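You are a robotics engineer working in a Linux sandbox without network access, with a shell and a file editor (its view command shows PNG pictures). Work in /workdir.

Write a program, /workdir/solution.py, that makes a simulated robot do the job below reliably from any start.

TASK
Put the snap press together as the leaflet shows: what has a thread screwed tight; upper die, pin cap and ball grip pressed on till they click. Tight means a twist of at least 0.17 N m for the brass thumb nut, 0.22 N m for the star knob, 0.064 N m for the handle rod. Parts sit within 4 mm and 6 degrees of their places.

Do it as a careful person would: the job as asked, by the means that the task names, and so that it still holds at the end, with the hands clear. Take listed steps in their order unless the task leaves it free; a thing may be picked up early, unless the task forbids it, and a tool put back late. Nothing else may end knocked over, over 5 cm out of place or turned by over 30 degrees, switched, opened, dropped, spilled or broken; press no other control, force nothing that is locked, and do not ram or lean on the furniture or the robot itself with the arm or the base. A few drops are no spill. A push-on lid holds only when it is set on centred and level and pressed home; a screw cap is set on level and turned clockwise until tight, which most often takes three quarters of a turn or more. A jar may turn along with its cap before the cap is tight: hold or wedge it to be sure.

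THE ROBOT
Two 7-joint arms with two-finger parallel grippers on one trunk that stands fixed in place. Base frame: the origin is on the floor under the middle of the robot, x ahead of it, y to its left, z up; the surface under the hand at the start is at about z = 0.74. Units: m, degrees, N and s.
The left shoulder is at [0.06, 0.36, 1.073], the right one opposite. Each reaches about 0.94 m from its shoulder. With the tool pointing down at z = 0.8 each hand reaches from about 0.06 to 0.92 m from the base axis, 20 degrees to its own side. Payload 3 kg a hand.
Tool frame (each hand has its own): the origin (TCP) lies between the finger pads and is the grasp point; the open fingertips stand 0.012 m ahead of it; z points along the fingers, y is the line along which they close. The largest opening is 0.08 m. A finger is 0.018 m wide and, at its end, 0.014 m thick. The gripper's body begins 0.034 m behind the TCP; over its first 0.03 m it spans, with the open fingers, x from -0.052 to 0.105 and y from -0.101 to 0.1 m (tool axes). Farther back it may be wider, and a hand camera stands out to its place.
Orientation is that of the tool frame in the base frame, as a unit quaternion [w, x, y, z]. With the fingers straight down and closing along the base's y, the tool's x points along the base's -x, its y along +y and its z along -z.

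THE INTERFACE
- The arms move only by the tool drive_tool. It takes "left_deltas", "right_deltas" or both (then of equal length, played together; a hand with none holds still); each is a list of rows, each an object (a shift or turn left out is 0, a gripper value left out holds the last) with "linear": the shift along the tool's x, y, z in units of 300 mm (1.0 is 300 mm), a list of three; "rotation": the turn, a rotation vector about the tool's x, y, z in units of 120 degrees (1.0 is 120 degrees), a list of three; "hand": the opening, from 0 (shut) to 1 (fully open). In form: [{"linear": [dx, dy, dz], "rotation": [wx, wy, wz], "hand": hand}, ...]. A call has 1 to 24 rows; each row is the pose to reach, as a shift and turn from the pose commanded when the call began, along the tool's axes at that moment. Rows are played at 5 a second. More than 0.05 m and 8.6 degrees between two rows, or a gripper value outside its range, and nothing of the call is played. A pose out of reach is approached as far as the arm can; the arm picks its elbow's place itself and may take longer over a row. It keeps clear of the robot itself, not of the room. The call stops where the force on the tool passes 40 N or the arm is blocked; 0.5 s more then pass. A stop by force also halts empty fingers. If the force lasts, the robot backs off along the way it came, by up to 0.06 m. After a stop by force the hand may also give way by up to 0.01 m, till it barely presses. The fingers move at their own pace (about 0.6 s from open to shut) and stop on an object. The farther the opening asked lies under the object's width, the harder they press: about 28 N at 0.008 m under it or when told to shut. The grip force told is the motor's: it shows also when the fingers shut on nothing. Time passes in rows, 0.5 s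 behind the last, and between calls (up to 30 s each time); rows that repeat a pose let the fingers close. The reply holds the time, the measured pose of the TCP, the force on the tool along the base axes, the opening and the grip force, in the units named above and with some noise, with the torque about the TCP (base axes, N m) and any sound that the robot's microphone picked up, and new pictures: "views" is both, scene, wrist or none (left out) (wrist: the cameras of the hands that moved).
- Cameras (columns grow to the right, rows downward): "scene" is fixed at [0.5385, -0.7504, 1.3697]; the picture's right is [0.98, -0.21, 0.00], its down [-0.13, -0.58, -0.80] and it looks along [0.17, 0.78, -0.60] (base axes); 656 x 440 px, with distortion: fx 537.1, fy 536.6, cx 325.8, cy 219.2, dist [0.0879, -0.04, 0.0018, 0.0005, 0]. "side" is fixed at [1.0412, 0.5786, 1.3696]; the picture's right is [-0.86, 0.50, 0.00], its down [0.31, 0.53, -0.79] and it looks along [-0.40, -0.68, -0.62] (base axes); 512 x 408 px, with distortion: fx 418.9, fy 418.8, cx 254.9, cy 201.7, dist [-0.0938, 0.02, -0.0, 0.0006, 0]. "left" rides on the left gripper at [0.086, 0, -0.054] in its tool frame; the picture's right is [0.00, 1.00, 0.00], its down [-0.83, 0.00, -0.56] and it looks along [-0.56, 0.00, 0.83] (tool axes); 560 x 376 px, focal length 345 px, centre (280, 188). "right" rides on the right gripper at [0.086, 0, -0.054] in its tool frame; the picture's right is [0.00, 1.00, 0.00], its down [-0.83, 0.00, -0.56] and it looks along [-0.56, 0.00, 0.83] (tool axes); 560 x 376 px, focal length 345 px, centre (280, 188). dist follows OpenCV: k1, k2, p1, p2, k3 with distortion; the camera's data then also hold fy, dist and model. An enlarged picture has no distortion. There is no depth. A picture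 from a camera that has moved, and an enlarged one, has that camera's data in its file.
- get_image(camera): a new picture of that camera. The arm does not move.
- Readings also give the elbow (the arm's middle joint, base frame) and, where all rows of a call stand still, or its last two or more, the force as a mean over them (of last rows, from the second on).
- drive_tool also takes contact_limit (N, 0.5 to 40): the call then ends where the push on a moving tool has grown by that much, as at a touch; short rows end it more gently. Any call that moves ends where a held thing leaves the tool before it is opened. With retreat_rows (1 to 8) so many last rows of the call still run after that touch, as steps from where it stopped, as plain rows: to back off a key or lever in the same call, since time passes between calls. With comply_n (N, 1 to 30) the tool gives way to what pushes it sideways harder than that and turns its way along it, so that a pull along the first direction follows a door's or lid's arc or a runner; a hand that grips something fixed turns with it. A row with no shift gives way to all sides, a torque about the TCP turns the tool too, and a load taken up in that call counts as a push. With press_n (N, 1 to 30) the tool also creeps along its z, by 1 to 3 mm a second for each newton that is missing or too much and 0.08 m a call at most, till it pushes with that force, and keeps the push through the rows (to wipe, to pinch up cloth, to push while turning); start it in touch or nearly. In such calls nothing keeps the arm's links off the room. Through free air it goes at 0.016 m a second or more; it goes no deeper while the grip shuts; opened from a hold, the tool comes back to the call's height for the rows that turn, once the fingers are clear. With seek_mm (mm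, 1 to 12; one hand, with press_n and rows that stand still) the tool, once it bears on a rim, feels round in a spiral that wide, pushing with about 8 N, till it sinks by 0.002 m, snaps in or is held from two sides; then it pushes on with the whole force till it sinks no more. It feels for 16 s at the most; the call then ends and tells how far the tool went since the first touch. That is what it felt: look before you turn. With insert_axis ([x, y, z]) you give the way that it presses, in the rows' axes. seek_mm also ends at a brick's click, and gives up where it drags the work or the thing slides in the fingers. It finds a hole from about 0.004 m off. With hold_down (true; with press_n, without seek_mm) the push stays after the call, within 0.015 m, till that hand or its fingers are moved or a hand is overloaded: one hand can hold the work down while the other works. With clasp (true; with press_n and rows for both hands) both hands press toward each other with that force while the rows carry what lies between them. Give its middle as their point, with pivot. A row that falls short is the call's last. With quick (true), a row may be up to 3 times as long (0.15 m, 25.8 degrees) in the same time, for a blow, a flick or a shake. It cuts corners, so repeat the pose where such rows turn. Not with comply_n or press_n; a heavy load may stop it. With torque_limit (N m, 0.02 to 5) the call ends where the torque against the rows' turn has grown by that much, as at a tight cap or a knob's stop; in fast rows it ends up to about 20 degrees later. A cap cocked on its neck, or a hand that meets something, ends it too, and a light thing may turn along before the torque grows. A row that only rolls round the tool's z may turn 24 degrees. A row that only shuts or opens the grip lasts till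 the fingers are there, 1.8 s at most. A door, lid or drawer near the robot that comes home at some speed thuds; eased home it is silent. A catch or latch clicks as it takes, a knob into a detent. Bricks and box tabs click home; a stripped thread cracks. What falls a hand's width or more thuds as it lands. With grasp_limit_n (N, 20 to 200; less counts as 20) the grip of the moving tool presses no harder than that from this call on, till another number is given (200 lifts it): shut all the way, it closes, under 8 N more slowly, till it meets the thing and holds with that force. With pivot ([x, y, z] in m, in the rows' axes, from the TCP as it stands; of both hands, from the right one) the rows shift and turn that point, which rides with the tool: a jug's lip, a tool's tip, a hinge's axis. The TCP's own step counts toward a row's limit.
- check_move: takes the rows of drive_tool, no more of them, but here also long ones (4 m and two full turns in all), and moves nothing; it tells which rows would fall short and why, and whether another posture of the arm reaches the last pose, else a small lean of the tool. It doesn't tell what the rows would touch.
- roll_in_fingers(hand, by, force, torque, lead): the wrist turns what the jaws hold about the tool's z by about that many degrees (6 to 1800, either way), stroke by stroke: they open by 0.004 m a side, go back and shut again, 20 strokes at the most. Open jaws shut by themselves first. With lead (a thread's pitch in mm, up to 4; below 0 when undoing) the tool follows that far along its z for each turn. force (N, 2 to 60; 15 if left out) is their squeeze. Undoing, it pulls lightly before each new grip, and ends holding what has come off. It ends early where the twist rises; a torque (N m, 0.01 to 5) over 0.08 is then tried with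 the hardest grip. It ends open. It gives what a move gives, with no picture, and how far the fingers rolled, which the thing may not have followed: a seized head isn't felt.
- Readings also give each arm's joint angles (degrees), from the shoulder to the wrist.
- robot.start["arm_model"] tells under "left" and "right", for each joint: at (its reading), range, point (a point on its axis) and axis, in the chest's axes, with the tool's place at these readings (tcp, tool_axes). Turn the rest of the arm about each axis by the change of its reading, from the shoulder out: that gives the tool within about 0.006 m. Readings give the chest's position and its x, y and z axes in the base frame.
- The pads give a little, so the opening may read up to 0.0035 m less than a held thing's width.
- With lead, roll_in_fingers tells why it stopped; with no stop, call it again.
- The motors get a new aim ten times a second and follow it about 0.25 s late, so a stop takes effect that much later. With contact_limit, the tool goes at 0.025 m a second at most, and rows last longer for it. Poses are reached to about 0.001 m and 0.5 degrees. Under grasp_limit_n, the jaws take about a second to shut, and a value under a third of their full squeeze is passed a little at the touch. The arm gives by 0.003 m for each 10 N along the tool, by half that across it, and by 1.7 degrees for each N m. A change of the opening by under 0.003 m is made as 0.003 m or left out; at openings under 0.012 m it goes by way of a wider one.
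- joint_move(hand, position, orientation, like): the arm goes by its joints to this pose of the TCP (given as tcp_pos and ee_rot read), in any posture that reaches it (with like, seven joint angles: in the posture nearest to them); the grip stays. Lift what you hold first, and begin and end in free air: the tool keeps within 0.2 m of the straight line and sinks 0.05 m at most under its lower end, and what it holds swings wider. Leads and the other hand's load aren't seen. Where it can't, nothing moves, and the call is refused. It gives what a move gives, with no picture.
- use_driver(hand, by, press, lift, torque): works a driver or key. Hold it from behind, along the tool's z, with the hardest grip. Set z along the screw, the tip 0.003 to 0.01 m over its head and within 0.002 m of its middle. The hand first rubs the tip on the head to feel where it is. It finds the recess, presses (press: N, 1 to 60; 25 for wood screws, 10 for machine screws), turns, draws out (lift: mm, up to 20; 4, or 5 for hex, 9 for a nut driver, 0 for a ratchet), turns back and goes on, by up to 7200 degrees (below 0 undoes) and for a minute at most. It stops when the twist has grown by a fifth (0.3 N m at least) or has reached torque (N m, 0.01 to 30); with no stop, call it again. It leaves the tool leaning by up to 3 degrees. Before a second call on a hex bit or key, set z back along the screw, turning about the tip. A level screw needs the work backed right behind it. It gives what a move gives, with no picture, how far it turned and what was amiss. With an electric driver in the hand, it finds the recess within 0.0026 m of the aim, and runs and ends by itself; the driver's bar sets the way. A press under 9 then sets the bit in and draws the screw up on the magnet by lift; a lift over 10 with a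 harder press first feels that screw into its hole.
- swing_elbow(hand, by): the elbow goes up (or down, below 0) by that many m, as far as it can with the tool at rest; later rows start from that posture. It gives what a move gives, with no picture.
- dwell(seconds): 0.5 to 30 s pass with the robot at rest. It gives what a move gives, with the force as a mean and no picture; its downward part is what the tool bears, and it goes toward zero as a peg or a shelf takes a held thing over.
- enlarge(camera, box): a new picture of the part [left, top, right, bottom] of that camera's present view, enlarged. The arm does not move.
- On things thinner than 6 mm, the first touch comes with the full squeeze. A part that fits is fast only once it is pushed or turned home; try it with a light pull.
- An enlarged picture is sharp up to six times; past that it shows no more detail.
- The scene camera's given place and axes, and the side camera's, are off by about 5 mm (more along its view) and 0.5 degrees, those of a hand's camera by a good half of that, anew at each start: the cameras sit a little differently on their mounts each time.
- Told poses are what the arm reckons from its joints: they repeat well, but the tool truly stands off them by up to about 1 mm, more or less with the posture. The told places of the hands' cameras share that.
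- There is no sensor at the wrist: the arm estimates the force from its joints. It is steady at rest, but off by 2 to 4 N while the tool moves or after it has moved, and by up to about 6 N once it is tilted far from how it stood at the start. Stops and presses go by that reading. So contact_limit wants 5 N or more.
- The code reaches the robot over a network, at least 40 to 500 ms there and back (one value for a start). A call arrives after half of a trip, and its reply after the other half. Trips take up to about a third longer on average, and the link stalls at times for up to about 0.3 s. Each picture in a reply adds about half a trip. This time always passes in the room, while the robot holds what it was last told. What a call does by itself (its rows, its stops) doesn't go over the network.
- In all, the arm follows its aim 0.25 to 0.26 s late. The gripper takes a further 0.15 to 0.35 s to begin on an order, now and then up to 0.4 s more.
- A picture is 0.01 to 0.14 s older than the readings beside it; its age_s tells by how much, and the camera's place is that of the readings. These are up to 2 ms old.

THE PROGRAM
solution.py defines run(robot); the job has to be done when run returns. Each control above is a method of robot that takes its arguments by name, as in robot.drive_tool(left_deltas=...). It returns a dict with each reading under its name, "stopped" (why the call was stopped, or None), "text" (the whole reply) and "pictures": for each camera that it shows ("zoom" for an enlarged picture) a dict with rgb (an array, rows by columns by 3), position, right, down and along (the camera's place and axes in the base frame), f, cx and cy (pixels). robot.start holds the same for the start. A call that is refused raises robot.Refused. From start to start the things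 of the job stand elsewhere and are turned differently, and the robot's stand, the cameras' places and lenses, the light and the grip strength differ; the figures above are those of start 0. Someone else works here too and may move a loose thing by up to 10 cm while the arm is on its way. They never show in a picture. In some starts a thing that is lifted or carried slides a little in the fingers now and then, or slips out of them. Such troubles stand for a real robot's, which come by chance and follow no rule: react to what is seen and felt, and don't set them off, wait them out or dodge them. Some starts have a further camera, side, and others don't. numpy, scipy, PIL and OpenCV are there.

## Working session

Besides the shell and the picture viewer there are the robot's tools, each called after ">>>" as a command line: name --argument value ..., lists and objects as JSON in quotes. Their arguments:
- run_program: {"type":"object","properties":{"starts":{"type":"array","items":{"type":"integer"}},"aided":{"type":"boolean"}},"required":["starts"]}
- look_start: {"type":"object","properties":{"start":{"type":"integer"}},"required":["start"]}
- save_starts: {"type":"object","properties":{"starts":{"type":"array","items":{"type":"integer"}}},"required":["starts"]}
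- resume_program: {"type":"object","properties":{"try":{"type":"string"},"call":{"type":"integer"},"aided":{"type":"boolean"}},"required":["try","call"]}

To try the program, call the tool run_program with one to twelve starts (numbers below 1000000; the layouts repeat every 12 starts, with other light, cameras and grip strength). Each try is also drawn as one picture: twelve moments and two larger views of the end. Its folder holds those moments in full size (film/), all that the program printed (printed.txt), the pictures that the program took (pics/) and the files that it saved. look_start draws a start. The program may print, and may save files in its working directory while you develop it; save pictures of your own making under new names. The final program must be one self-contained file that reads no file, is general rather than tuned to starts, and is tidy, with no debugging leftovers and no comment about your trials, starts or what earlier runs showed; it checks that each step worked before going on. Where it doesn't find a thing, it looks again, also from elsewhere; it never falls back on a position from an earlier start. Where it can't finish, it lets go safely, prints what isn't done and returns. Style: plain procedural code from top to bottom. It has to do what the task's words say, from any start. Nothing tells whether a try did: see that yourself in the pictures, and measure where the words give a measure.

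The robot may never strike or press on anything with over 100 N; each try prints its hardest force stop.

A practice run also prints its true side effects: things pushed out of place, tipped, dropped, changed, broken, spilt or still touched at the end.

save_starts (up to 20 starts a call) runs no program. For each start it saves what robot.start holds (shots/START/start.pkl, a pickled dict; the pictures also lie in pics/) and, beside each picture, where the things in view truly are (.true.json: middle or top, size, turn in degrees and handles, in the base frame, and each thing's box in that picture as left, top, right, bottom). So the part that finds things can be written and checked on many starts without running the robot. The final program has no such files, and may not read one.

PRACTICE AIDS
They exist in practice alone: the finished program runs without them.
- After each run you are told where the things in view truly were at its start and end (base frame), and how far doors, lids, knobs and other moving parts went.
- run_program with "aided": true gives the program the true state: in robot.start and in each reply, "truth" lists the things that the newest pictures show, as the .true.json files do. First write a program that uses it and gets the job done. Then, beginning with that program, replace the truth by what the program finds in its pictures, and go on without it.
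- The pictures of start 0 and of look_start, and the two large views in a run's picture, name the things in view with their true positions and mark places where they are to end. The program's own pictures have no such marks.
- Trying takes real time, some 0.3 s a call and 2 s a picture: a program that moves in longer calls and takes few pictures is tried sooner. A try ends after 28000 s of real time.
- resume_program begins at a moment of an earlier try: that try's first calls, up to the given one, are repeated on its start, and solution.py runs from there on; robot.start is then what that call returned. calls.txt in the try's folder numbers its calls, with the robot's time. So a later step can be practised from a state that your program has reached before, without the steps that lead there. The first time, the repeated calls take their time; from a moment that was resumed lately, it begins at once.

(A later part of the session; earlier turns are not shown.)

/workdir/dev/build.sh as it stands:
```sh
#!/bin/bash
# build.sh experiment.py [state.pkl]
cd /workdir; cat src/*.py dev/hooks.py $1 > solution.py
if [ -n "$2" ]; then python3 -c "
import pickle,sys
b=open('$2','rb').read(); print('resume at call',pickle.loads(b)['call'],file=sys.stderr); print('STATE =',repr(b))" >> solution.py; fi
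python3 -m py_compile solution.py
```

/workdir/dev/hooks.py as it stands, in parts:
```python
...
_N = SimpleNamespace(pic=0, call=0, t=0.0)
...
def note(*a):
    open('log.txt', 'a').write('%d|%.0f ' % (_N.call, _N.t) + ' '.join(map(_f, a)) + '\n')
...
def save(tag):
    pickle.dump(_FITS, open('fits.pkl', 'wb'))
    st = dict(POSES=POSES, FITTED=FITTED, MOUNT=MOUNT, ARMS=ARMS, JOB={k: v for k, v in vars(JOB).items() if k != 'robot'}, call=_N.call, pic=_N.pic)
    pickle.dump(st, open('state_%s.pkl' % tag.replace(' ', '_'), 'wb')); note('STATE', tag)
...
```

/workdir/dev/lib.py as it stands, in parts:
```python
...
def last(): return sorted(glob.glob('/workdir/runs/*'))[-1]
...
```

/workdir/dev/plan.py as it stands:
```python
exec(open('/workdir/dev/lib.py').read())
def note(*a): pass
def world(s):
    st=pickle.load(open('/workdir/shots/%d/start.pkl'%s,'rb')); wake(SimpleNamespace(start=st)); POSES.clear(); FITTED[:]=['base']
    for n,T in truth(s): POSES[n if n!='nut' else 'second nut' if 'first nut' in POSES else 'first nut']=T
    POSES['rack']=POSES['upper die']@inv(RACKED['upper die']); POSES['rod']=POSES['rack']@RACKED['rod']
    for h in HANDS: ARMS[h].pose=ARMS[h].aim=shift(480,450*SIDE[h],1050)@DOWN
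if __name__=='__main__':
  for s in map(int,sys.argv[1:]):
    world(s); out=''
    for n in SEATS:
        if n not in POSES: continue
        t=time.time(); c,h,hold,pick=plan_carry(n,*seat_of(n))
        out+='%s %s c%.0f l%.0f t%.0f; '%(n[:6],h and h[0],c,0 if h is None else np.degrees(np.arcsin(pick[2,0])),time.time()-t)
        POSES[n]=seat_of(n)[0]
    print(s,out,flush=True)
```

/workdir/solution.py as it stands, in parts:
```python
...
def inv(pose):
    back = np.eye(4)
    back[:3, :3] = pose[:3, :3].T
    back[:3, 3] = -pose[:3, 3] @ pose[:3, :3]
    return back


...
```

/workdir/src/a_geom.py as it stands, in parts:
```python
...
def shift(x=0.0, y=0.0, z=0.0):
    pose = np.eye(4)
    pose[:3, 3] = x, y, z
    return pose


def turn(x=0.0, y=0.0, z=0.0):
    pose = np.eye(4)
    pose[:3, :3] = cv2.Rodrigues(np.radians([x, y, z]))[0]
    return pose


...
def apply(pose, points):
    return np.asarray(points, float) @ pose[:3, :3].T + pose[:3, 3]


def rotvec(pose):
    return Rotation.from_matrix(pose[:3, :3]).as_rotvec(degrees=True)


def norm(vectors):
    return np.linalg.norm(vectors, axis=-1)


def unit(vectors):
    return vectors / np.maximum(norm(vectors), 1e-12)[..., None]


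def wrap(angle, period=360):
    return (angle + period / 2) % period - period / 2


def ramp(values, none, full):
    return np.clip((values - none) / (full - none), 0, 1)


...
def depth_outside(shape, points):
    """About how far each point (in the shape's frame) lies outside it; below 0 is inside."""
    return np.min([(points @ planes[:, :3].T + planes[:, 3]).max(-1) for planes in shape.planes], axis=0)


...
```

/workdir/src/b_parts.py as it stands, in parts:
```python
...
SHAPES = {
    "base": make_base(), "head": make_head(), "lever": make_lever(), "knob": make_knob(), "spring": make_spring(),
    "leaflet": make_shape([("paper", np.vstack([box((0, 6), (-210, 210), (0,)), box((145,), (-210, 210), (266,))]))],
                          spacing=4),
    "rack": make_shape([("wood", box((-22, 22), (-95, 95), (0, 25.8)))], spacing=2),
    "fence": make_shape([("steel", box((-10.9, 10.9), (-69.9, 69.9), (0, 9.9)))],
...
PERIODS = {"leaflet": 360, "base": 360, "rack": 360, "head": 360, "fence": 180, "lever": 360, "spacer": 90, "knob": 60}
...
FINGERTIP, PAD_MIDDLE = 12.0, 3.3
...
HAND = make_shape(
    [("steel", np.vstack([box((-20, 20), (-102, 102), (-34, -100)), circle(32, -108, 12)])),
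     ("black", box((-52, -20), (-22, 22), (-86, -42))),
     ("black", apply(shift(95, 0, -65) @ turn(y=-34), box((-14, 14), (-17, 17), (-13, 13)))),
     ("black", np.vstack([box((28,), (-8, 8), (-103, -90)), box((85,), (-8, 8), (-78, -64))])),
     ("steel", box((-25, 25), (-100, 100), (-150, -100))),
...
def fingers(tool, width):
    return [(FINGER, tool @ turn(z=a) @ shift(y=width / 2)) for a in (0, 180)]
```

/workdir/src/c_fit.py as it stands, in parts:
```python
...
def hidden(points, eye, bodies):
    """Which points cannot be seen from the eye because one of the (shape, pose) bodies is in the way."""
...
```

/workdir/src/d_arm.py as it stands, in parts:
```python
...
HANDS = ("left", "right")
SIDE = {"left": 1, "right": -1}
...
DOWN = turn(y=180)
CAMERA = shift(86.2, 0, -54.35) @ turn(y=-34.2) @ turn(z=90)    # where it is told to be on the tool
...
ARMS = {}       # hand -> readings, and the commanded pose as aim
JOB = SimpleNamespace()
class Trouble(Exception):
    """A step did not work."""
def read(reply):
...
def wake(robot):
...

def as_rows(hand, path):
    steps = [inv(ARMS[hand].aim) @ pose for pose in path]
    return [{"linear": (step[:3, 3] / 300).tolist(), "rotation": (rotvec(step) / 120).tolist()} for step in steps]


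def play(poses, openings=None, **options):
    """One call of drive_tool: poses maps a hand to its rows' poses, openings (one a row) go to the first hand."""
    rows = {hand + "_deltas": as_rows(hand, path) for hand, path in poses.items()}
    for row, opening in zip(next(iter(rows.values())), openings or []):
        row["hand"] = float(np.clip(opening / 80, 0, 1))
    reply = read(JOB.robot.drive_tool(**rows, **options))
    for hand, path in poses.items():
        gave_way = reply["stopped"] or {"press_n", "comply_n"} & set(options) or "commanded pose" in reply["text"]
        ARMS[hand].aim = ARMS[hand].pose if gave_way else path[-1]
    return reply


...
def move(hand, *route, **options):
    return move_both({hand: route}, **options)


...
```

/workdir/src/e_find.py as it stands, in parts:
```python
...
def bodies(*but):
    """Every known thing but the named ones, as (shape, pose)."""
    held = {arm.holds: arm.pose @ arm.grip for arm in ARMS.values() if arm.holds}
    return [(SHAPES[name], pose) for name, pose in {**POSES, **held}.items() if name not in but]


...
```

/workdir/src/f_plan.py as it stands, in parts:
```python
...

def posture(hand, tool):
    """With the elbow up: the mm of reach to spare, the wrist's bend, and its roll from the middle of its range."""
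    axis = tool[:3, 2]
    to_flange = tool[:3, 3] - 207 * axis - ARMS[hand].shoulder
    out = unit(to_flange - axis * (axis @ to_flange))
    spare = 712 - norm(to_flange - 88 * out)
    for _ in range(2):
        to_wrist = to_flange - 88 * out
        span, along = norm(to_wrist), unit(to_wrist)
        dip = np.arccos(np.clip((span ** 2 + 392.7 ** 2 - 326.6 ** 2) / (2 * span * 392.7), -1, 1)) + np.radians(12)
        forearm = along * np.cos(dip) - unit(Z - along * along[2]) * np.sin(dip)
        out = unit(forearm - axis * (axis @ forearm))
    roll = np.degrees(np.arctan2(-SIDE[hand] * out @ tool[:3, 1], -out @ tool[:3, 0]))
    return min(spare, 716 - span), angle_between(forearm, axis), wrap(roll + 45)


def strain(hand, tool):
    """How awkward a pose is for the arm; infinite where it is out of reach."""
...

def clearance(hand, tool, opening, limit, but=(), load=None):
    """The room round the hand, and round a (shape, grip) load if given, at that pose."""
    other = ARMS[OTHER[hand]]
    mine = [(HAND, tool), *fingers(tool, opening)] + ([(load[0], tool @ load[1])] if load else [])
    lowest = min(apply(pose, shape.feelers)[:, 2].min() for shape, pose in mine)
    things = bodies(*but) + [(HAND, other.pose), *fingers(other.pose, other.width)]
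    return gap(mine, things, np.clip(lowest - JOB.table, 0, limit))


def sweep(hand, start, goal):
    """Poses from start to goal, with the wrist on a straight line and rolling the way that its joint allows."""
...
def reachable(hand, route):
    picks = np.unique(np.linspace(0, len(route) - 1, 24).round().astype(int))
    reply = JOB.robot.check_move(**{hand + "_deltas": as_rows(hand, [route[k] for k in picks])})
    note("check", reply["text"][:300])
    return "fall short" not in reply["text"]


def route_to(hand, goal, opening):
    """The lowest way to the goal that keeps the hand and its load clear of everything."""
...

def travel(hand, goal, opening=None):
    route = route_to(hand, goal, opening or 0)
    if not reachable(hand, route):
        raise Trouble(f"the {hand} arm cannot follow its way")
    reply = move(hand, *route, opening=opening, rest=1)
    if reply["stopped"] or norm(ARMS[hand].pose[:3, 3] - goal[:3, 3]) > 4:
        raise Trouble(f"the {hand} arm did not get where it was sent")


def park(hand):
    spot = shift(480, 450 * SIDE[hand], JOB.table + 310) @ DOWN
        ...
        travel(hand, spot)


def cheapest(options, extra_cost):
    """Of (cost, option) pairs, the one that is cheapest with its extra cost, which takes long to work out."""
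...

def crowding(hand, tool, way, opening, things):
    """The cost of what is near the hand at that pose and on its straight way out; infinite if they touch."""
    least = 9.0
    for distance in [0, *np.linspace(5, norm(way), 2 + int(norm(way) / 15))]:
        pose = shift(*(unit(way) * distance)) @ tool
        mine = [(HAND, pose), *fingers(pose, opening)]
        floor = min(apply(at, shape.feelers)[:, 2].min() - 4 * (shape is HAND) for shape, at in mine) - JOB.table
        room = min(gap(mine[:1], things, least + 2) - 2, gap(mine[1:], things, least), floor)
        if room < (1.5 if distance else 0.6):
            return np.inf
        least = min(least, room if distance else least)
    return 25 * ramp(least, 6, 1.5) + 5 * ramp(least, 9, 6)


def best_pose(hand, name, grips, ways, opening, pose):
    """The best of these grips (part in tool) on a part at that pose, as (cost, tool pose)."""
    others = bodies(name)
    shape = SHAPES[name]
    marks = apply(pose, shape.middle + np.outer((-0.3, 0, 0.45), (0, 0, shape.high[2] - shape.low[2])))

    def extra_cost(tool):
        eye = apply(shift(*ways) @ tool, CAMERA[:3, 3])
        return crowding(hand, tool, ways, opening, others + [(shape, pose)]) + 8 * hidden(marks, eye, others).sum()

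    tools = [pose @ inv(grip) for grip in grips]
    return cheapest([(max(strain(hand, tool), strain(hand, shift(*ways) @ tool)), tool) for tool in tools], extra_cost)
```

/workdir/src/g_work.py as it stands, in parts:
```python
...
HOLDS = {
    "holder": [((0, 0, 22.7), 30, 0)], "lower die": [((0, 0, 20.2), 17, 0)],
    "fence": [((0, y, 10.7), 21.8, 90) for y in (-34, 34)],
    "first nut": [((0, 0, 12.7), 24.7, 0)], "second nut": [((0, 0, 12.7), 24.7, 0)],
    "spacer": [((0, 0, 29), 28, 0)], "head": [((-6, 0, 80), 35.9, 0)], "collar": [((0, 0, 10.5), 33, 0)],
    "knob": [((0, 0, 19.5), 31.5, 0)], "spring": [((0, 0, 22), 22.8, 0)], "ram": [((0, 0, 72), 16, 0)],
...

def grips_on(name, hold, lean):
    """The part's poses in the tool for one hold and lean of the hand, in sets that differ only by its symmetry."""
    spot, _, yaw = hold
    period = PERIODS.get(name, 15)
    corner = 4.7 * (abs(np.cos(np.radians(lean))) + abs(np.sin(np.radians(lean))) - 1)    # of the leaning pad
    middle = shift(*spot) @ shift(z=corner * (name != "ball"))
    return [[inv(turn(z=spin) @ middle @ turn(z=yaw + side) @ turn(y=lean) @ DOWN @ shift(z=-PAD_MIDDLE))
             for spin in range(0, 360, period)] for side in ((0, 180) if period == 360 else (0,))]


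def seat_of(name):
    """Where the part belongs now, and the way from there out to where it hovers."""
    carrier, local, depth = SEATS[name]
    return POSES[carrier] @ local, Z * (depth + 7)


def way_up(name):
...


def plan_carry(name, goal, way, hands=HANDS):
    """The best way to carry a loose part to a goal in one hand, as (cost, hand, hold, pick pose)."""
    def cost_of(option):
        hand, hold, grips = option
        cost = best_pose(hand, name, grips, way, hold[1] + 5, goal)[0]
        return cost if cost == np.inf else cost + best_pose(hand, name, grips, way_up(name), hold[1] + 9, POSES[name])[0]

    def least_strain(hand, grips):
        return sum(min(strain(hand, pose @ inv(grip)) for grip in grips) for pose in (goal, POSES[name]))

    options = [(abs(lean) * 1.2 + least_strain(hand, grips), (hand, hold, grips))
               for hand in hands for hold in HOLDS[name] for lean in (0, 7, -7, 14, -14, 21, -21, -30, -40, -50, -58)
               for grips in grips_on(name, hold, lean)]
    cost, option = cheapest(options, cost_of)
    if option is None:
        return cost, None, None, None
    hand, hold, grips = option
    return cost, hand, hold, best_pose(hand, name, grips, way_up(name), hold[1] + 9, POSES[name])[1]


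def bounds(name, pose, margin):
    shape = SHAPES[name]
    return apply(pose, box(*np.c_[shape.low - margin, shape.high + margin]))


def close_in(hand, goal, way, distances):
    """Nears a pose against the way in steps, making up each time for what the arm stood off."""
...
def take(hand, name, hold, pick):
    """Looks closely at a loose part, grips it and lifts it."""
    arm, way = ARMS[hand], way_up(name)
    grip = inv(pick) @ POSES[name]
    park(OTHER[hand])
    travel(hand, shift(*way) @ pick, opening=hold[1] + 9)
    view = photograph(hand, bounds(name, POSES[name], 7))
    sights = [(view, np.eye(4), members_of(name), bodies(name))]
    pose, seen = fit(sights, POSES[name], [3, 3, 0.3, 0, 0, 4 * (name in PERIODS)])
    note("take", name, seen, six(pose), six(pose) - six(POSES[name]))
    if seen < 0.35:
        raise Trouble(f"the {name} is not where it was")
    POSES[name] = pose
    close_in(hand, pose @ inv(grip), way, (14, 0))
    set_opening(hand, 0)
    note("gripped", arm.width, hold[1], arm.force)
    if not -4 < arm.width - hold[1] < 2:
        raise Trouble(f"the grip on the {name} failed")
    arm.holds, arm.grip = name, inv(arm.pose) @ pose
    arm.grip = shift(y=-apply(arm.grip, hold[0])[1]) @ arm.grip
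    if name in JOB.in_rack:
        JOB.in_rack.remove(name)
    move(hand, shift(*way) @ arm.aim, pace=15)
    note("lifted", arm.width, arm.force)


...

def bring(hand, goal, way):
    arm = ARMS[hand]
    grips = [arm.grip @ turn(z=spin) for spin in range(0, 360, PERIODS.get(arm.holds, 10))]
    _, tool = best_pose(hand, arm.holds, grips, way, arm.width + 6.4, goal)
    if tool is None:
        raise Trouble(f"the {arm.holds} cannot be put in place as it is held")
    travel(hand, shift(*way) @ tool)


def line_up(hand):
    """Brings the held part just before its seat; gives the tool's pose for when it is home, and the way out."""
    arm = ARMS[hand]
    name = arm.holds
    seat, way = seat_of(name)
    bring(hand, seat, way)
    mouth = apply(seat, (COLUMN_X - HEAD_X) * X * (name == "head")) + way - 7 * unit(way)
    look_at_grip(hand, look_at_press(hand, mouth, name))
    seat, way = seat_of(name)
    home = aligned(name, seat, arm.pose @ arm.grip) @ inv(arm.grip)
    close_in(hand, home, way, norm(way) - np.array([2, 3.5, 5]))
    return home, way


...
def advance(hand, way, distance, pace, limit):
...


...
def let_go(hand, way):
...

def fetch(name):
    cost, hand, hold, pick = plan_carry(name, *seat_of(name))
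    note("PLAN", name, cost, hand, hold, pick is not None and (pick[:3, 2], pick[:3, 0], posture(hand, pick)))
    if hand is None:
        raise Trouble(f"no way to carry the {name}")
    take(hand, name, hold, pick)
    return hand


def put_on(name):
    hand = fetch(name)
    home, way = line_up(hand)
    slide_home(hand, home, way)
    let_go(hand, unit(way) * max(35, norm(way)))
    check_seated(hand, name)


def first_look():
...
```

```bash
cd /workdir && python3 - <<'EOF'
s=open('src/f_plan.py').read()
s=s.replace("others + [(shape, pose)])","others)").replace("np.linspace(5, norm(way)","np.linspace(8, norm(way)").replace("ways","way")
open('src/f_plan.py','w').write(s)
EOF
cat > /tmp/t.py <<'EOF'
__name__='x'
exec(open('/workdir/dev/plan.py').read())
for s in range(12):
    world(s)
    for n in ['holder','lower die','fence','first nut','second nut']: POSES[n]=seat_of(n)[0]
    n='spacer'; hold=HOLDS[n][0]; out=''
    for h in HANDS:
        for lean in (-40,-45,-50,-58,-70):
            g=grips_on(n,hold,lean)[0]; c,t=best_pose(h,n,g,seat_of(n)[1],33,seat_of(n)[0])
            if t is not None: out+='%s%d:%.0f(az %.0f bend %.0f) '%(h[0],lean,c,np.degrees(np.arctan2(t[1,2],t[0,2])),posture(h,t)[1])
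    print(s,out)
    for n in 'spacer','collar':
      out=''; hold=HOLDS[n][0]
      for lean in (0,-14,-21,-30,-40,-50):
            g=grips_on(n,hold,lean)[0]; c,t=best_pose('left',n,g,way_up(n),hold[1]+9,POSES[n]); out+='%d:%.0f(%.0f) '%(lean,c,max(posture('left',POSES[n]@inv(x))[0] for x in g))
      print('    pick',n,out)
EOF
python3 /tmp/t.py
```

```text
0 l-50:30(az -84 bend 50) l-58:30(az -84 bend 53) r-50:39(az 96 bend 64) r-58:42(az 96 bend 68) 
    pick spacer 0:inf(-82) -14:inf(-43) -21:inf(-27) -30:inf(-11) -40:39(1) -50:inf(-3) 
    pick collar 0:inf(-54) -14:inf(-11) -21:24(6) -30:16(23) -40:inf(34) -50:inf(8) 
1 l-50:30(az -75 bend 40) l-58:30(az -75 bend 44) r-50:49(az 105 bend 71) r-58:54(az 105 bend 76) 
    pick spacer 0:inf(-49) -14:inf(-8) -21:30(9) -30:inf(26) -40:inf(18) -50:inf(-4) 
    pick collar 0:inf(-70) -14:inf(-27) -21:inf(-10) -30:37(7) -40:inf(15) -50:inf(1) 
2 l-50:30(az -75 bend 42) l-58:30(az -75 bend 46) 
    pick spacer 0:1(22) -14:6(64) -21:20(80) -30:inf(77) -40:inf(32) -50:inf(45) 
    pick collar 0:inf(-82) -14:inf(-39) -21:inf(-22) -30:inf(-5) -40:inf(6) -50:inf(-4) 
3 l-50:30(az -91 bend 61) l-58:30(az -91 bend 65) 
    pick spacer 0:inf(-82) -14:inf(-41) -21:inf(-25) -30:inf(-8) -40:inf(3) -50:inf(-5) 
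    pick collar 0:inf(-78) -14:inf(-35) -21:inf(-18) -30:inf(-1) -40:inf(10) -50:inf(-3) 
4 l-50:30(az -78 bend 43) l-58:30(az -78 bend 47) r-50:43(az 102 bend 68) r-58:47(az 102 bend 72) 
    pick spacer 0:inf(-58) -14:inf(-19) -21:inf(-4) -30:21(13) -40:inf(15) -50:inf(7) 
    pick collar 0:inf(-49) -14:inf(-6) -21:18(11) -30:11(28) -40:inf(17) -50:inf(13) 
5 l-50:34(az -91 bend 58) l-58:39(az -91 bend 61) r-50:30(az 89 bend 56) r-58:30(az 89 bend 59) 
    pick spacer 0:inf(-56) -14:inf(-13) -21:23(5) -30:21(23) -40:37(25) -50:inf(-33) 
    pick collar 0:inf(-18) -14:0(25) -21:0(42) -30:1(58) -40:inf(35) -50:inf(33) 
6 l-50:30(az -75 bend 48) l-58:30(az -75 bend 52) 
    pick spacer 0:inf(-55) -14:inf(-11) -21:21(7) -30:inf(24) -40:inf(32) -50:inf(-34) 
    pick collar 0:inf(-9) -14:0(34) -21:1(51) -30:1(67) -40:inf(40) -50:inf(38) 
7 l-50:47(az -92 bend 61) l-58:48(az -92 bend 64) r-50:39(az 88 bend 56) r-58:40(az 88 bend 59) 
    pick spacer 0:inf(-71) -14:inf(-27) -21:inf(-9) -30:35(9) -40:40(20) -50:inf(-50) 
    pick collar 0:inf(-7) -14:0(36) -21:0(53) -30:1(69) -40:inf(42) -50:inf(40) 
8 r-50:51(az 87 bend 59) r-58:51(az 87 bend 61) 
    pick spacer 0:inf(-81) -14:inf(-49) -21:inf(-35) -30:inf(-21) -40:inf(-10) -50:inf(-5) 
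    pick collar 0:inf(-64) -14:inf(-21) -21:inf(-4) -30:29(13) -40:inf(24) -50:inf(4) 
9 
    pick spacer 0:inf(-8) -14:inf(35) -21:30(52) -30:30(65) -40:inf(6) -50:inf(16) 
    pick collar 0:inf(-89) -14:inf(-46) -21:inf(-28) -30:inf(-11) -40:inf(-0) -50:inf(-7) 
10 l-50:46(az -87 bend 55) l-58:46(az -87 bend 58) r-50:47(az 93 bend 63) r-58:49(az 93 bend 66) 
    pick spacer 0:inf(-81) -14:inf(-45) -21:inf(-30) -30:inf(-15) -40:inf(-3) -50:inf(-2) 
    pick collar 0:inf(-28) -14:21(14) -21:4(31) -30:10(48) -40:inf(29) -50:inf(26) 
11 l-50:30(az -74 bend 41) l-58:30(az -74 bend 45) 
    pick spacer 0:inf(-97) -14:inf(-53) -21:inf(-35) -30:inf(-17) -40:inf(-5) -50:inf(-13) 
    pick collar 0:inf(-32) -14:14(11) -21:1(28) -30:1(45) -40:inf(26) -50:inf(23) 
```

```bash
cd /workdir && cat > /tmp/e.py <<'EOF'
def work(robot):
    wake(robot)
    park('right'); park('left')
    h='left'; S=ARMS[h].shoulder
    def P(d,az,lean,daz,z): return shift(S[0],S[1],z)@turn(z=az)@shift(d)@turn(z=daz)@turn(y=lean)@DOWN@turn(z=180)
    def ck(T):
        route=sweep(h,ARMS[h].aim,shift(z=150)@T)+[shift(z=48)@T,T]
        picks = np.unique(np.linspace(0, len(route) - 1, 24).round().astype(int))
        t=robot.check_move(left_deltas=as_rows(h,[route[k] for k in picks]))['text']
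        return '%d '%len(picks)+(t[:260] if 'fall short' in t else 'ok')
    for lean,daz in (-30,0),(-40,0),(-47,0),(-40,20),(-40,-20),(-40,40),(-40,-40):
        for sp in (3,0,-2,-4,-6,-9):
            d=min(np.arange(800,920,.5),key=lambda d:abs(712-norm(inv(P(d,-5,lean,daz,760))[:3,3]*0+ (lambda v:[np.hypot(v[0],v[1])-88,v[2]+207,0])(apply(inv(P(d,-5,lean,daz,760)),S)))-sp))
            T=P(d,-5,lean,daz,760); r=ck(T); note(lean,daz,d,sp,posture(h,T),r)
            if 'ok' not in r[:6]: break
    for d in (650,750,830):
        for daz in (0,25,-25,50,-50):
            T=P(d,-15,-50,daz,835); note(d,daz,posture(h,T),ck(T))
    T=P(897,8,-40,0,790)
    move(h,*sweep(h,ARMS[h].aim,shift(z=150)@T),shift(z=48)@T,rest=1)
    close_in(h,T,Z,(14,5,0,0)); note(posture(h,T),_N.last['left_joint angles'])
EOF
dev/build.sh /tmp/e.py
```

```text
(no output)
```

>>> run_program --starts '[0]'

```text
start 0: the program ran to its end; ended at 20 s after 47 calls; force stops 0; side effects: none; picture: runs/014_start0/film.png
truly, at the start (base frame, m): press base middle [0.747, -0.028, 0.818], turned -84.0 degrees; die holder middle [0.715, -0.159, 0.75], turned -109.0 degrees; cupped lower die middle [0.831, -0.232, 0.767], turned -100.0 degrees; cloth fence middle [0.576, -0.148, 0.745], turned -93.0 degrees; square spacer middle [0.904, 0.124, 0.757], turned -77.0 degrees; press head middle [0.612, 0.147, 0.787], turned -77.0 degrees; clamp collar middle [0.887, 0.184, 0.744], turned -87.0 degrees; return spring middle [0.801, 0.182, 0.752], turned -82.0 degrees; press ram middle [0.69, 0.293, 0.78], turned -87.0 degrees; lever block middle [0.6, 0.264, 0.758], turned -86.0 degrees; pivot pin middle [0.815, -0.321, 0.772], turned -100.0 degrees; brass thumb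 nut middle [0.591, -0.042, 0.747], turned -92.0 degrees; brass thumb nut middle [0.63, -0.157, 0.747], turned -89.0 degrees; star knob middle [0.706, 0.237, 0.75], turned -72.0 degrees; brass upper die middle [0.823, -0.276, 0.769], turned -100.0 degrees; pin cap middle [0.708, -0.291, 0.747], turned -110.0 degrees
truly, at the end (base frame, m): press base middle [0.747, -0.028, 0.818], turned -84.0 degrees; die holder middle [0.715, -0.159, 0.75], turned -109.0 degrees; cupped lower die middle [0.831, -0.232, 0.767], turned -100.0 degrees; cloth fence middle [0.576, -0.148, 0.745], turned -93.0 degrees; square spacer middle [0.904, 0.124, 0.757], turned -77.0 degrees; press head middle [0.612, 0.147, 0.787], turned -77.0 degrees; clamp collar middle [0.887, 0.184, 0.744], turned -87.0 degrees; return spring middle [0.801, 0.182, 0.752], turned -82.0 degrees; press ram middle [0.69, 0.293, 0.78], turned -87.0 degrees; lever block middle [0.6, 0.264, 0.758], turned -86.0 degrees; pivot pin middle [0.815, -0.321, 0.772], turned -100.0 degrees; brass thumb nut middle [0.591, -0.042, 0.747], turned -92.0 degrees; brass thumb nut middle [0.63, -0.157, 0.747], turned -89.0 degrees; star knob middle [0.706, 0.237, 0.75], turned -72.0 degrees; brass upper die middle [0.823, -0.276, 0.769], turned -100.0 degrees; pin cap middle [0.708, -0.291, 0.747], turned -110.0 degrees
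```

```bash
cd /workdir && cat $(ls -d runs/* | tail -1)/log.txt | cut -c1-300
```

```text
1|0 check every row is in reach
3|2 check every row is in reach
5|4 -30 0 866.00 3 (3.12 24.60 -135.00) 15 left hand would fall short: row 13, 14, 15 (row 13: the arm is stretched; short by 0.03 m and 237.0 degrees; another posture of the arm reaches the last pose)
6|4 -40 0 877.50 3 (2.91 11.90 -135.00) 15 left hand would fall short: row 13 (row 13: the arm is stretched; short by 0.029 m and 242.0 degrees; another posture of the arm reaches the last pose)
7|4 -47 0 880.00 3 (2.98 2.72 -135.00) 15 left hand would fall short: row 13 (row 13: the arm is stretched; short by 0.029 m and 238.0 degrees; another posture of the arm reaches the last pose)
8|4 -40 20 874.00 3 (1.61 21.99 -88.44) 14 ok
9|4 -40 20 877.00 0 (-0.14 22.99 -89.49) 14 ok
10|4 -40 20 879.00 -2 (-1.78 23.86 -90.40) 14 ok
11|4 -40 20 881.50 -4 (-4.18 25.54 -92.17) 14 ok
12|4 -40 20 883.50 -6 (-6.10 27.20 -93.63) 14 ok
13|4 -40 20 886.50 -9 (-8.98 27.21 -92.75) 14 ok
14|4 -40 -20 874.00 3 (1.61 21.99 178.44) 16 left hand would fall short: row 13, 14, 16 (row 13: the arm is stretched; short by 0.021 m and 185.0 degrees; another posture of the arm reaches the last pose)
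15|4 -40 40 860.00 3 (1.71 36.32 -60.03) 15 ok
16|4 -40 40 863.00 0 (-0.31 37.30 -61.44) 15 ok
17|4 -40 40 865.50 -2 (-2.19 38.43 -62.97) 15 ok
18|4 -40 40 867.50 -4 (-4.12 40.23 -65.38) 15 ok
19|4 -40 40 869.50 -6 (-6.05 40.76 -65.78) 15 ok
20|4 -40 40 872.50 -9 (-8.95 40.77 -65.24) 15 ok
21|4 -40 -40 860.00 3 (1.71 36.32 150.03) 13 ok
22|4 -40 -40 863.00 0 (-0.31 37.30 151.44) 13 ok
23|4 -40 -40 865.50 -2 (-2.19 38.43 152.97) 14 ok
24|4 -40 -40 867.50 -4 (-4.12 40.23 155.38) 14 ok
25|4 -40 -40 869.50 -6 (-6.05 40.76 155.78) 14 ok
26|4 -40 -40 872.50 -9 (-8.95 40.77 155.24) 14 ok
27|4 650 0 (166.74 11.84 45.00) 16 ok
28|4 650 25 (166.09 22.45 -3.61) 14 ok
29|4 650 -25 (166.09 22.45 93.61) 12 ok
30|4 650 50 (165.99 39.44 -7.03) 13 ok
31|4 650 -50 (165.99 39.44 97.03) 11 ok
32|4 750 0 (66.93 1.58 -135.00) 16 ok
33|4 750 25 (80.99 19.45 -32.34) 14 ok
34|4 750 -25 (80.99 19.45 122.34) 12 ok
35|4 750 50 (89.59 40.03 -20.56) 14 ok
36|4 750 -50 (89.59 40.03 110.56) 11 ok
37|4 830 0 (-12.95 25.06 -135.00) 16 left hand would fall short: row 14, 15 (row 14: joint 7 at its end (1 is at the shoulder); short by 0.002 m and 3.0 degrees; another posture of the arm reaches the last pose)
38|4 830 25 (26.82 20.66 -58.48) 14 ok
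39|4 830 -25 (26.82 20.66 148.48) 12 ok
40|4 830 50 (30.28 42.96 -34.17) 16 ok
41|4 830 -50 (30.28 42.96 124.17) 13 ok
44|17 close_in 14 [ 0.16 -0.31 14.09] [ 0.28  0.17 -0.08] [ 3.3 -0.6 -1.1]
45|18 close_in 5 [-0.64  0.29  4.69] [ 0.18 -0.45 -0.01] [ 2.9 -0.1 -0.1]
46|19 close_in 0 [-0.64  0.39  0.49] [-0.34  0.13 -0.06] [3.6 0.  1. ]
47|20 close_in 0 [-0.14 -0.11  0.39] [0.25 0.02 0.03] [ 2.8 -0.1  1.8]
47|20 (-7.61 23.45 -135.00) (-10.00 88.40 6.00 29.60 -9.40 22.10 -176.80)
47|20 STATE end
```

```bash
cd /workdir && python3 - <<'EOF'
s=open('src/f_plan.py').read()
a=s.index('def posture'); b=s.index('def clearance')
s=s[:a]+'''def posture(hand, tool):
    """The mm of reach to spare, the tool's angle to the arm, and the wrist's roll from the middle of its range."""
    x, y, z = -apply(inv(tool), ARMS[hand].shoulder) - 207 * Z
    across = np.hypot(x, y) - 88
    roll = np.degrees(np.arctan2(-SIDE[hand] * y, -x))
    return 718 - np.hypot(across, z), np.degrees(np.arctan2(across, z)), wrap(roll + 45)


def strain(hand, tool):
    """How awkward a pose is for the arm; infinite where it is out of reach."""
    spare, bend, roll = posture(hand, tool)
    if spare < 0 or bend < 10 or abs(roll) > 152:
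        return np.inf
    return 40 * ramp(spare, 22, 0) + 30 * ramp(bend, 45, 10) + 15 * ramp(abs(roll), 115, 152) + abs(roll) / 40


'''+s[b:]
s=s.replace('''def travel(hand, goal, opening=None):
    route = route_to(hand, goal, opening or 0)
    if not reachable(hand, route):''','''def travel(hand, goal, way=(0, 0, 0), opening=None):
    """Takes the hand to where it hovers, that way off its goal."""
    beyond, goal = goal, shift(*way) @ goal
    route = route_to(hand, goal, opening or 0)
    if not reachable(hand, route + [beyond]):''')
open('src/f_plan.py','w').write(s)
s=open('src/d_arm.py').read()
a=s.index('def as_rows'); b=s.index('def play')
s=s[:a]+'''def as_rows(hand, path):
    rows, turned = [], np.zeros(3)
    for step in inv(ARMS[hand].aim) @ path:
        either = np.array([rotvec(step), rotvec(step) - 360 * unit(rotvec(step))])
        turned = either[norm(either - turned).argmin()]
        rows.append({"linear": (step[:3, 3] / 300).tolist(), "rotation": (turned / 120).tolist()})
    return rows


'''+s[b:]
open('src/d_arm.py','w').write(s)
s=open('src/g_work.py').read()
s=s.replace("travel(hand, shift(*way) @ pick,","travel(hand, pick, way,").replace("travel(hand, shift(*way) @ tool)","travel(hand, tool, way)")
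a=s.index('def grips_on'); b=s.index('def seat_of')
s=s[:a]+'''# Holds that only serve to bring a part nearer.
LOOSE_HOLDS = {"spacer": [((0, 0, 29), 39, yaw) for yaw in (30, 45, 60)]}
LEANS = (0, 7, -7, 14, -14, 21, -21, -30, -40, -50, -58)


@functools.cache
def grips_on(name, hold, lean, short=0):
    """The part's poses in the tool for one hold and lean of the hand, in sets that differ only by its symmetry.

    With short, the pads stand that much off the hold, toward the hand.
    """
    spot, width, yaw = hold
    period = PERIODS.get(name, 15)
    corner = 4.7 * (abs(np.cos(np.radians(lean))) + abs(np.sin(np.radians(lean))) - 1)    # of the leaning pad
    tool = shift(short * np.sign(lean), 0, corner * (name != "ball")) @ turn(y=lean) @ DOWN @ shift(z=-PAD_MIDDLE)
    sets = [[inv(turn(z=spin) @ shift(*spot) @ turn(z=yaw + side) @ tool) for spin in range(0, 360, period)]
            for side in ((0, 180) if period == 360 else (0,))]
    hand = [(HAND, np.eye(4)), *fingers(np.eye(4), width + 8)]
    return [grips for grips in sets if gap(hand, [(SHAPES[name], grips[0])], 3) > 2.5]


'''+s[b:]
a=s.index('def plan_carry'); b=s.index('def bounds')
s=s[:a]+'''def plan_carry(name, start, goals, way, loosely=False):
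    """The best way to carry a loose part to one of the goals in one hand; its cost is infinite if there is none."""
    def cost_of(plan):
        cost, plan.pick = best_pose(plan.hand, name, plan.grips, way_up(name), plan.hold[1] + 9, start)
        return cost if cost == np.inf else cost + best_pose(plan.hand, name, plan.grips, way, plan.hold[1] + 5, *goals)[0]

    holds = HOLDS[name] + LOOSE_HOLDS.get(name, []) * loosely
    options = [(abs(lean) + 3 * short + 10 * (hold not in HOLDS[name]),
                SimpleNamespace(hand=hand, hold=hold, grips=grips, lean=lean, short=short))
               for hand, hold, lean, short in itertools.product(HANDS, holds, LEANS, (0, 5)[:1 + loosely])
               for grips in grips_on(name, hold, lean, short)]
    return cheapest(options, cost_of)


def free_spots(name):
    """Poses on bare table, the nearest to the part first, that an arm reaches with ease."""
    grid = np.mgrid[580:860:20, -440:441:20, JOB.table:JOB.table + 1].reshape(3, -1).T
    room = np.min([depth_outside(shape, apply(inv(pose), grid + 6 * Z)) for shape, pose in bodies(name)], axis=0)
    span = np.min([norm(grid[:, :2] - arm.shoulder[:2]) for arm in ARMS.values()], axis=0)
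    room -= norm(SHAPES[name].high[:2])
    cost = norm(grid - POSES[name][:3, 3]) + 5 * np.maximum(0, 80 - room) + 3 * np.maximum(0, span - 740)
    cost[room < 25] = np.inf
    spots = []
    while len(spots) < 4 and cost.min() < np.inf:
        spots.append(shift(*grid[cost.argmin()]))
        cost[norm(grid - spots[-1][:3, 3]) < 70] = np.inf
    return spots


def plan_fetch(name):
    """A plan to carry the part to its seat, or else a plan and poses for setting it down at a better spot first."""
    seat, way = seat_of(name)
    cost, plan = plan_carry(name, POSES[name], [seat], way)
    best = cost, plan, None
    for spot in free_spots(name) if cost > 90 else []:
        turns = [spot @ turn(z=yaw) for yaw in range(0, PERIODS.get(name, 1), 15)]
        onward = np.array([plan_carry(name, pose, [seat], way)[0] for pose in turns])
        if onward.min() + 30 < best[0]:
            stops = [pose for pose, cost in zip(turns, onward) if cost < onward.min() + 12]
            cost, plan = plan_carry(name, POSES[name], stops, way_up(name), loosely=True)
            best = min(best, (cost / 2 + onward.min() + 30, plan, stops), key=lambda option: option[0])
        if best[2]:
            break
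    return best


'''+s[b:]
a=s.index('def bring'); b=s.index('def line_up')
s=s[:a]+'''def bring(hand, way, *goals):
    """Takes the held part to hover at the best of the goals; gives the tool's pose at that goal."""
    arm = ARMS[hand]
    grips = [arm.grip @ turn(z=spin) for spin in range(0, 360, PERIODS.get(arm.holds, 5))]
    _, tool = best_pose(hand, arm.holds, grips, way, arm.width + 6.4, *goals)
    if tool is None:
        raise Trouble(f"the {arm.holds} cannot be put in place as it is held")
    travel(hand, tool, way)
    return tool


'''+s[b:].replace("bring(hand, seat, way)","bring(hand, way, seat)")
a=s.index('def fetch'); b=s.index('def put_on')
s=s[:a]+'''def set_down(hand, stops):
    way = way_up(ARMS[hand].holds)
    tool = bring(hand, way, *stops)
    close_in(hand, tool, way, [4])
    advance(hand, way, 6, 1.0, 6)
    let_go(hand, way)


def fetch(name):
    for _ in range(3):
        cost, plan, stops = plan_fetch(name)
        if plan is None:
            break
        note("PLAN", name, cost, plan.hand, plan.hold, plan.lean, plan.short, posture(plan.hand, plan.pick), bool(stops))
        take(plan.hand, name, plan.hold, plan.pick)
        if not stops:
            return plan.hand
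        set_down(plan.hand, stops)
    raise Trouble(f"no way to carry the {name}")


'''+s[b:]
s=s.replace("}\n\n\n# Holds","}\n\n# Holds")
open('src/g_work.py','w').write(s)
s=open('src/f_plan.py').read()
a=s.index('def best_pose')
s=s[:a]+'''def best_pose(hand, name, grips, way, opening, *poses):
    """The best of these grips (part in tool) on a part at one of the poses, as (cost, tool pose)."""
    others, shape = bodies(name), SHAPES[name]
    marks = shape.middle + np.outer((-0.3, 0, 0.45), (0, 0, shape.high[2] - shape.low[2]))

    def extra_cost(option):
        tool, pose = option
        cost = crowding(tool, way, opening, others)
        eye = apply(tool, CAMERA[:3, 3]) + way
        return cost if cost == np.inf else cost + 8 * hidden(apply(pose, marks), eye, others).sum()

    options = [(pose @ inv(grip), pose) for grip in grips for pose in poses]
    cost, option = cheapest([(max(strain(hand, o[0]), strain(hand, shift(*way) @ o[0])), o) for o in options], extra_cost)
    return cost, option and option[0]
'''
s=s.replace("def crowding(hand, tool,","def crowding(tool,")
open('src/f_plan.py','w').write(s)
s=open('dev/plan.py').read()
s=s.replace("c,h,hold,pick=plan_carry(n,*seat_of(n))","c,p,st=plan_fetch(n)").replace("'%s %s c%.0f l%.0f t%.0f; '%(n[:6],h and h[0],c,0 if h is None else np.degrees(np.arcsin(pick[2,0])),time.time()-t)","'%s c%.0f %s%s t%.0f; '%(n[:6],c,p and '%s%d/%d'%(p.hand[0],p.lean,p.short),' via' if st else '',time.time()-t)")
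open('dev/plan.py','w').write(s)
EOF
python3 dev/plan.py 0 1 2 3 4 5 & python3 dev/plan.py 6 7 8 9 10 11; wait
cat > /tmp/e.py <<'EOF'
def work(robot):
    wake(robot); first_look(); save('look')
    for n in ['holder','lower die','fence']:
        put_on(n); save(n)
    h=fetch('first nut'); JOB.home,JOB.way=line_up(h); JOB.hand=h
EOF
dev/build.sh /tmp/e.py
```

```text
6 holder c48 r-30/0 t0; lower  c30 r-14/0 t1; fence c45 l7/0 t0; first  c17 l0/0 t1; second c32 l-7/0 t1; spacer cinf None t4; head c3 l0/0 t0; collar c43 l-14/0 t0; knob c36 l-7/0 t0; spring c10 l-7/0 t0; 
0 holder c17 r0/0 t1; lower  c22 r0/0 t1; fence c17 l-7/0 t0; first  c17 l0/0 t1; second c16 r0/0 t1; spacer cinf None t3; head c3 r0/0 t0; collar c100 l-30/0 via t0; knob c62 l-21/0 t0; spring c10 l-7/0 t0; 
1 holder c16 r0/0 t1; lower  c24 r-7/0 t1; fence c18 r14/0 t0; first  c17 r0/0 t1; second c17 r0/0 t1; spacer cinf None t3; head c4 r0/0 t0; collar c88 l-30/0 via t0; knob c26 l-7/0 t0; spring c11 l7/0 t0; 
7 holder c18 r0/0 t1; lower  c17 r0/0 t1; fence c18 r-7/0 t0; first  c16 l0/0 t1; second c16 r0/0 t1; spacer cinf None t3; head c10 l-7/0 t0; collar c43 l-14/0 t0; knob cinf None t2; spring c10 l-7/0 t0; 
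2 holder c16 r0/0 t1; lower  c30 r-14/0 t1; fence c17 l-7/0 t0; first  c17 r0/0 t1; second c16 r0/0 t1; spacer cinf None t2; head c4 l0/0 t0; collar c101 l-30/0 via t1; knob c29 l-7/0 t0; spring c13 l7/0 t0; 
8 holder c17 l0/0 t1; lower  c31 r-14/0 t1; fence c18 l-7/0 t0; first  c17 l0/0 t1; second c16 r0/0 t1; spacer cinf None t3; head c17 l-14/0 t0; collar c115 l-30/0 via t1; knob c64 l-21/0 t0; spring c10 l-7/0 t0; 
3 holder c80 r-30/0 t0; lower  c24 r-7/0 t1; fence c18 l-7/0 t0; first  c31 l-14/0 t1; second c22 r0/0 t1; spacer cinf None t3; head c3 l0/0 t0; collar c89 l-30/0 via t1; knob c19 l0/0 t0; spring c10 l-7/0 t0; 
9 holder c48 r-30/0 t1; lower  c46 r-30/0 t0; fence c18 l-7/0 t0; first  c17 l0/0 t1; second c47 r-30/0 t0; spacer cinf None t3; head c10 l-7/0 t0; collar cinf None t1; knob c40 l-14/0 t0; spring c10 l-7/0 t0; 
4 holder c16 r0/0 t1; lower  c23 r-7/0 t1; fence c17 l-14/0 t0; first  c16 l0/0 t1; second c17 r0/0 t1; spacer cinf None t3; head c3 r0/0 t0; collar c83 l-14/0 t0; knob c46 l-14/0 t0; spring c11 l-7/0 t0; 
10 holder c17 r0/0 t1; lower  c23 r-7/0 t1; fence c17 l-7/0 t0; first  c16 l0/0 t1; second c16 r0/0 t1; spacer cinf None t3; head c11 r-7/0 t0; collar c90 l-14/0 t0; knob c48 l-21/0 t0; spring c10 l-7/0 t0; 
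11 holder c16 r0/0 t1; lower  c23 r-7/0 t1; fence c17 l-7/0 t0; first  c16 l0/0 t1; second c17 r0/0 t1; spacer cinf None t2; head c4 l0/0 t0; collar c53 l-14/0 t0; knob c41 l-14/0 t0; spring c11 l-7/0 t0; 
5 holder c17 r0/0 t1; lower  c24 r-7/0 t1; fence c18 r-7/0 t0; first  c17 l0/0 t1; second c16 r0/0 t1; spacer cinf None t3; head c5 l0/0 t0; collar c43 l-14/0 t0; knob c73 l-21/0 t0; spring c11 l-7/0 t0; 
```

>>> run_program --starts '[0,13]'

```text
start 0: the program ran to its end; ended at 99 s after 58 calls; force stops 0; side effects: none; picture: runs/015_start0/film.png
truly, at the start (base frame, m): press base middle [0.747, -0.028, 0.818], turned -84.0 degrees; die holder middle [0.715, -0.159, 0.75], turned -109.0 degrees; cupped lower die middle [0.831, -0.232, 0.767], turned -100.0 degrees; cloth fence middle [0.576, -0.148, 0.745], turned -93.0 degrees; square spacer middle [0.904, 0.124, 0.757], turned -77.0 degrees; press head middle [0.612, 0.147, 0.787], turned -77.0 degrees; clamp collar middle [0.887, 0.184, 0.744], turned -87.0 degrees; return spring middle [0.801, 0.182, 0.752], turned -82.0 degrees; press ram middle [0.69, 0.293, 0.78], turned -87.0 degrees; lever block middle [0.6, 0.264, 0.758], turned -86.0 degrees; pivot pin middle [0.815, -0.321, 0.772], turned -100.0 degrees; brass thumb nut middle [0.591, -0.042, 0.747], turned -92.0 degrees; brass thumb nut middle [0.63, -0.157, 0.747], turned -89.0 degrees; star knob middle [0.706, 0.237, 0.75], turned -72.0 degrees; brass upper die middle [0.823, -0.276, 0.769], turned -100.0 degrees; pin cap middle [0.708, -0.291, 0.747], turned -110.0 degrees
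truly, at the end (base frame, m): press base middle [0.747, -0.028, 0.818], turned -84.0 degrees; die holder middle [0.702, -0.033, 0.771], turned -104.0 degrees; cupped lower die middle [0.702, -0.033, 0.783], turned -89.0 degrees; cloth fence middle [0.576, -0.148, 0.745], turned -93.0 degrees; square spacer middle [0.904, 0.124, 0.757], turned -77.0 degrees; press head middle [0.612, 0.147, 0.787], turned -77.0 degrees; clamp collar middle [0.887, 0.184, 0.744], turned -87.0 degrees; return spring middle [0.801, 0.182, 0.752], turned -82.0 degrees; press ram middle [0.69, 0.293, 0.78], turned -87.0 degrees; lever block middle [0.6, 0.264, 0.758], turned -86.0 degrees; pivot pin middle [0.815, -0.321, 0.772], turned -100.0 degrees; brass thumb nut middle [0.591, -0.042, 0.747], turned -92.0 degrees; brass thumb nut middle [0.63, -0.157, 0.747], turned -89.0 degrees; star knob middle [0.706, 0.237, 0.75], turned -72.0 degrees; brass upper die middle [0.823, -0.276, 0.769], turned -100.0 degrees; pin cap middle [0.708, -0.291, 0.747], turned -110.0 degrees
lution.py", line 957, in take
    travel(hand, pick, way, opening=hold[1] + 9)
    ~~~~~~^^^^^^^^^^^^^^^^^^^^^^^^^^^^^^^^^^^^^^
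  File "solution.py", line 781, in travel
    raise Trouble(f"the {hand} arm did not get where it was sent")
<run_path>.Trouble: the left arm did not get where it was sent

start 13: the program ran to its end; ended at 82 s after 28 calls; force stops 0; side effects: sp holder is still touched; picture: runs/015_start13/film.png
truly, at the start (base frame, m): press base middle [0.726, -0.009, 0.818], turned -75.0 degrees; die holder middle [0.74, -0.143, 0.75], turned -101.0 degrees; cupped lower die middle [0.844, -0.205, 0.767], turned -91.0 degrees; cloth fence middle [0.598, -0.25, 0.745], turned -102.0 degrees; square spacer middle [0.858, 0.087, 0.757], turned -91.0 degrees; press head middle [0.64, 0.134, 0.787], turned -88.0 degrees; clamp collar middle [0.915, 0.252, 0.744], turned -119.0 degrees; return spring middle [0.793, 0.192, 0.752], turned -62.0 degrees; press ram middle [0.743, 0.285, 0.78], turned -94.0 degrees; lever block middle [0.628, 0.216, 0.758], turned -66.0 degrees; pivot pin middle [0.843, -0.295, 0.772], turned -91.0 degrees; brass thumb nut middle [0.591, -0.042, 0.747], turned -54.0 degrees; brass thumb nut middle [0.582, -0.12, 0.747], turned -84.0 degrees; star knob middle [0.82, 0.3, 0.75], turned -63.0 degrees; brass upper die middle [0.844, -0.25, 0.769], turned -91.0 degrees; pin cap middle [0.68, -0.152, 0.747], turned -69.0 degrees
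truly, at the end (base frame, m): press base middle [0.726, -0.009, 0.818], turned -75.0 degrees; die holder middle [0.682, -0.021, 0.772], turned -93.0 degrees; cupped lower die middle [0.844, -0.205, 0.767], turned -91.0 degrees; cloth fence middle [0.598, -0.25, 0.745], turned -102.0 degrees; square spacer middle [0.858, 0.087, 0.757], turned -91.0 degrees; press head middle [0.64, 0.134, 0.787], turned -88.0 degrees; clamp collar middle [0.915, 0.252, 0.744], turned -119.0 degrees; return spring middle [0.793, 0.192, 0.752], turned -62.0 degrees; press ram middle [0.743, 0.285, 0.78], turned -94.0 degrees; lever block middle [0.628, 0.216, 0.758], turned -66.0 degrees; pivot pin middle [0.843, -0.295, 0.772], turned -91.0 degrees; brass thumb nut middle [0.591, -0.042, 0.747], turned -54.0 degrees; brass thumb nut middle [0.582, -0.12, 0.747], turned -84.0 degrees; star knob middle [0.82, 0.3, 0.75], turned -63.0 degrees; brass upper die middle [0.844, -0.25, 0.769], turned -91.0 degrees; pin cap middle [0.68, -0.152, 0.747], turned -69.0 degrees
 work
    put_on(n); save(n)
    ~~~~~~^^^
  File "solution.py", line 1105, in put_on
    slide_home(hand, home, way)
    ~~~~~~~~~~^^^^^^^^^^^^^^^^^
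  File "solution.py", line 1060, in slide_home
    raise Trouble(f"the {arm.holds} does not go home")
<run_path>.Trouble: the holder does not go home
```

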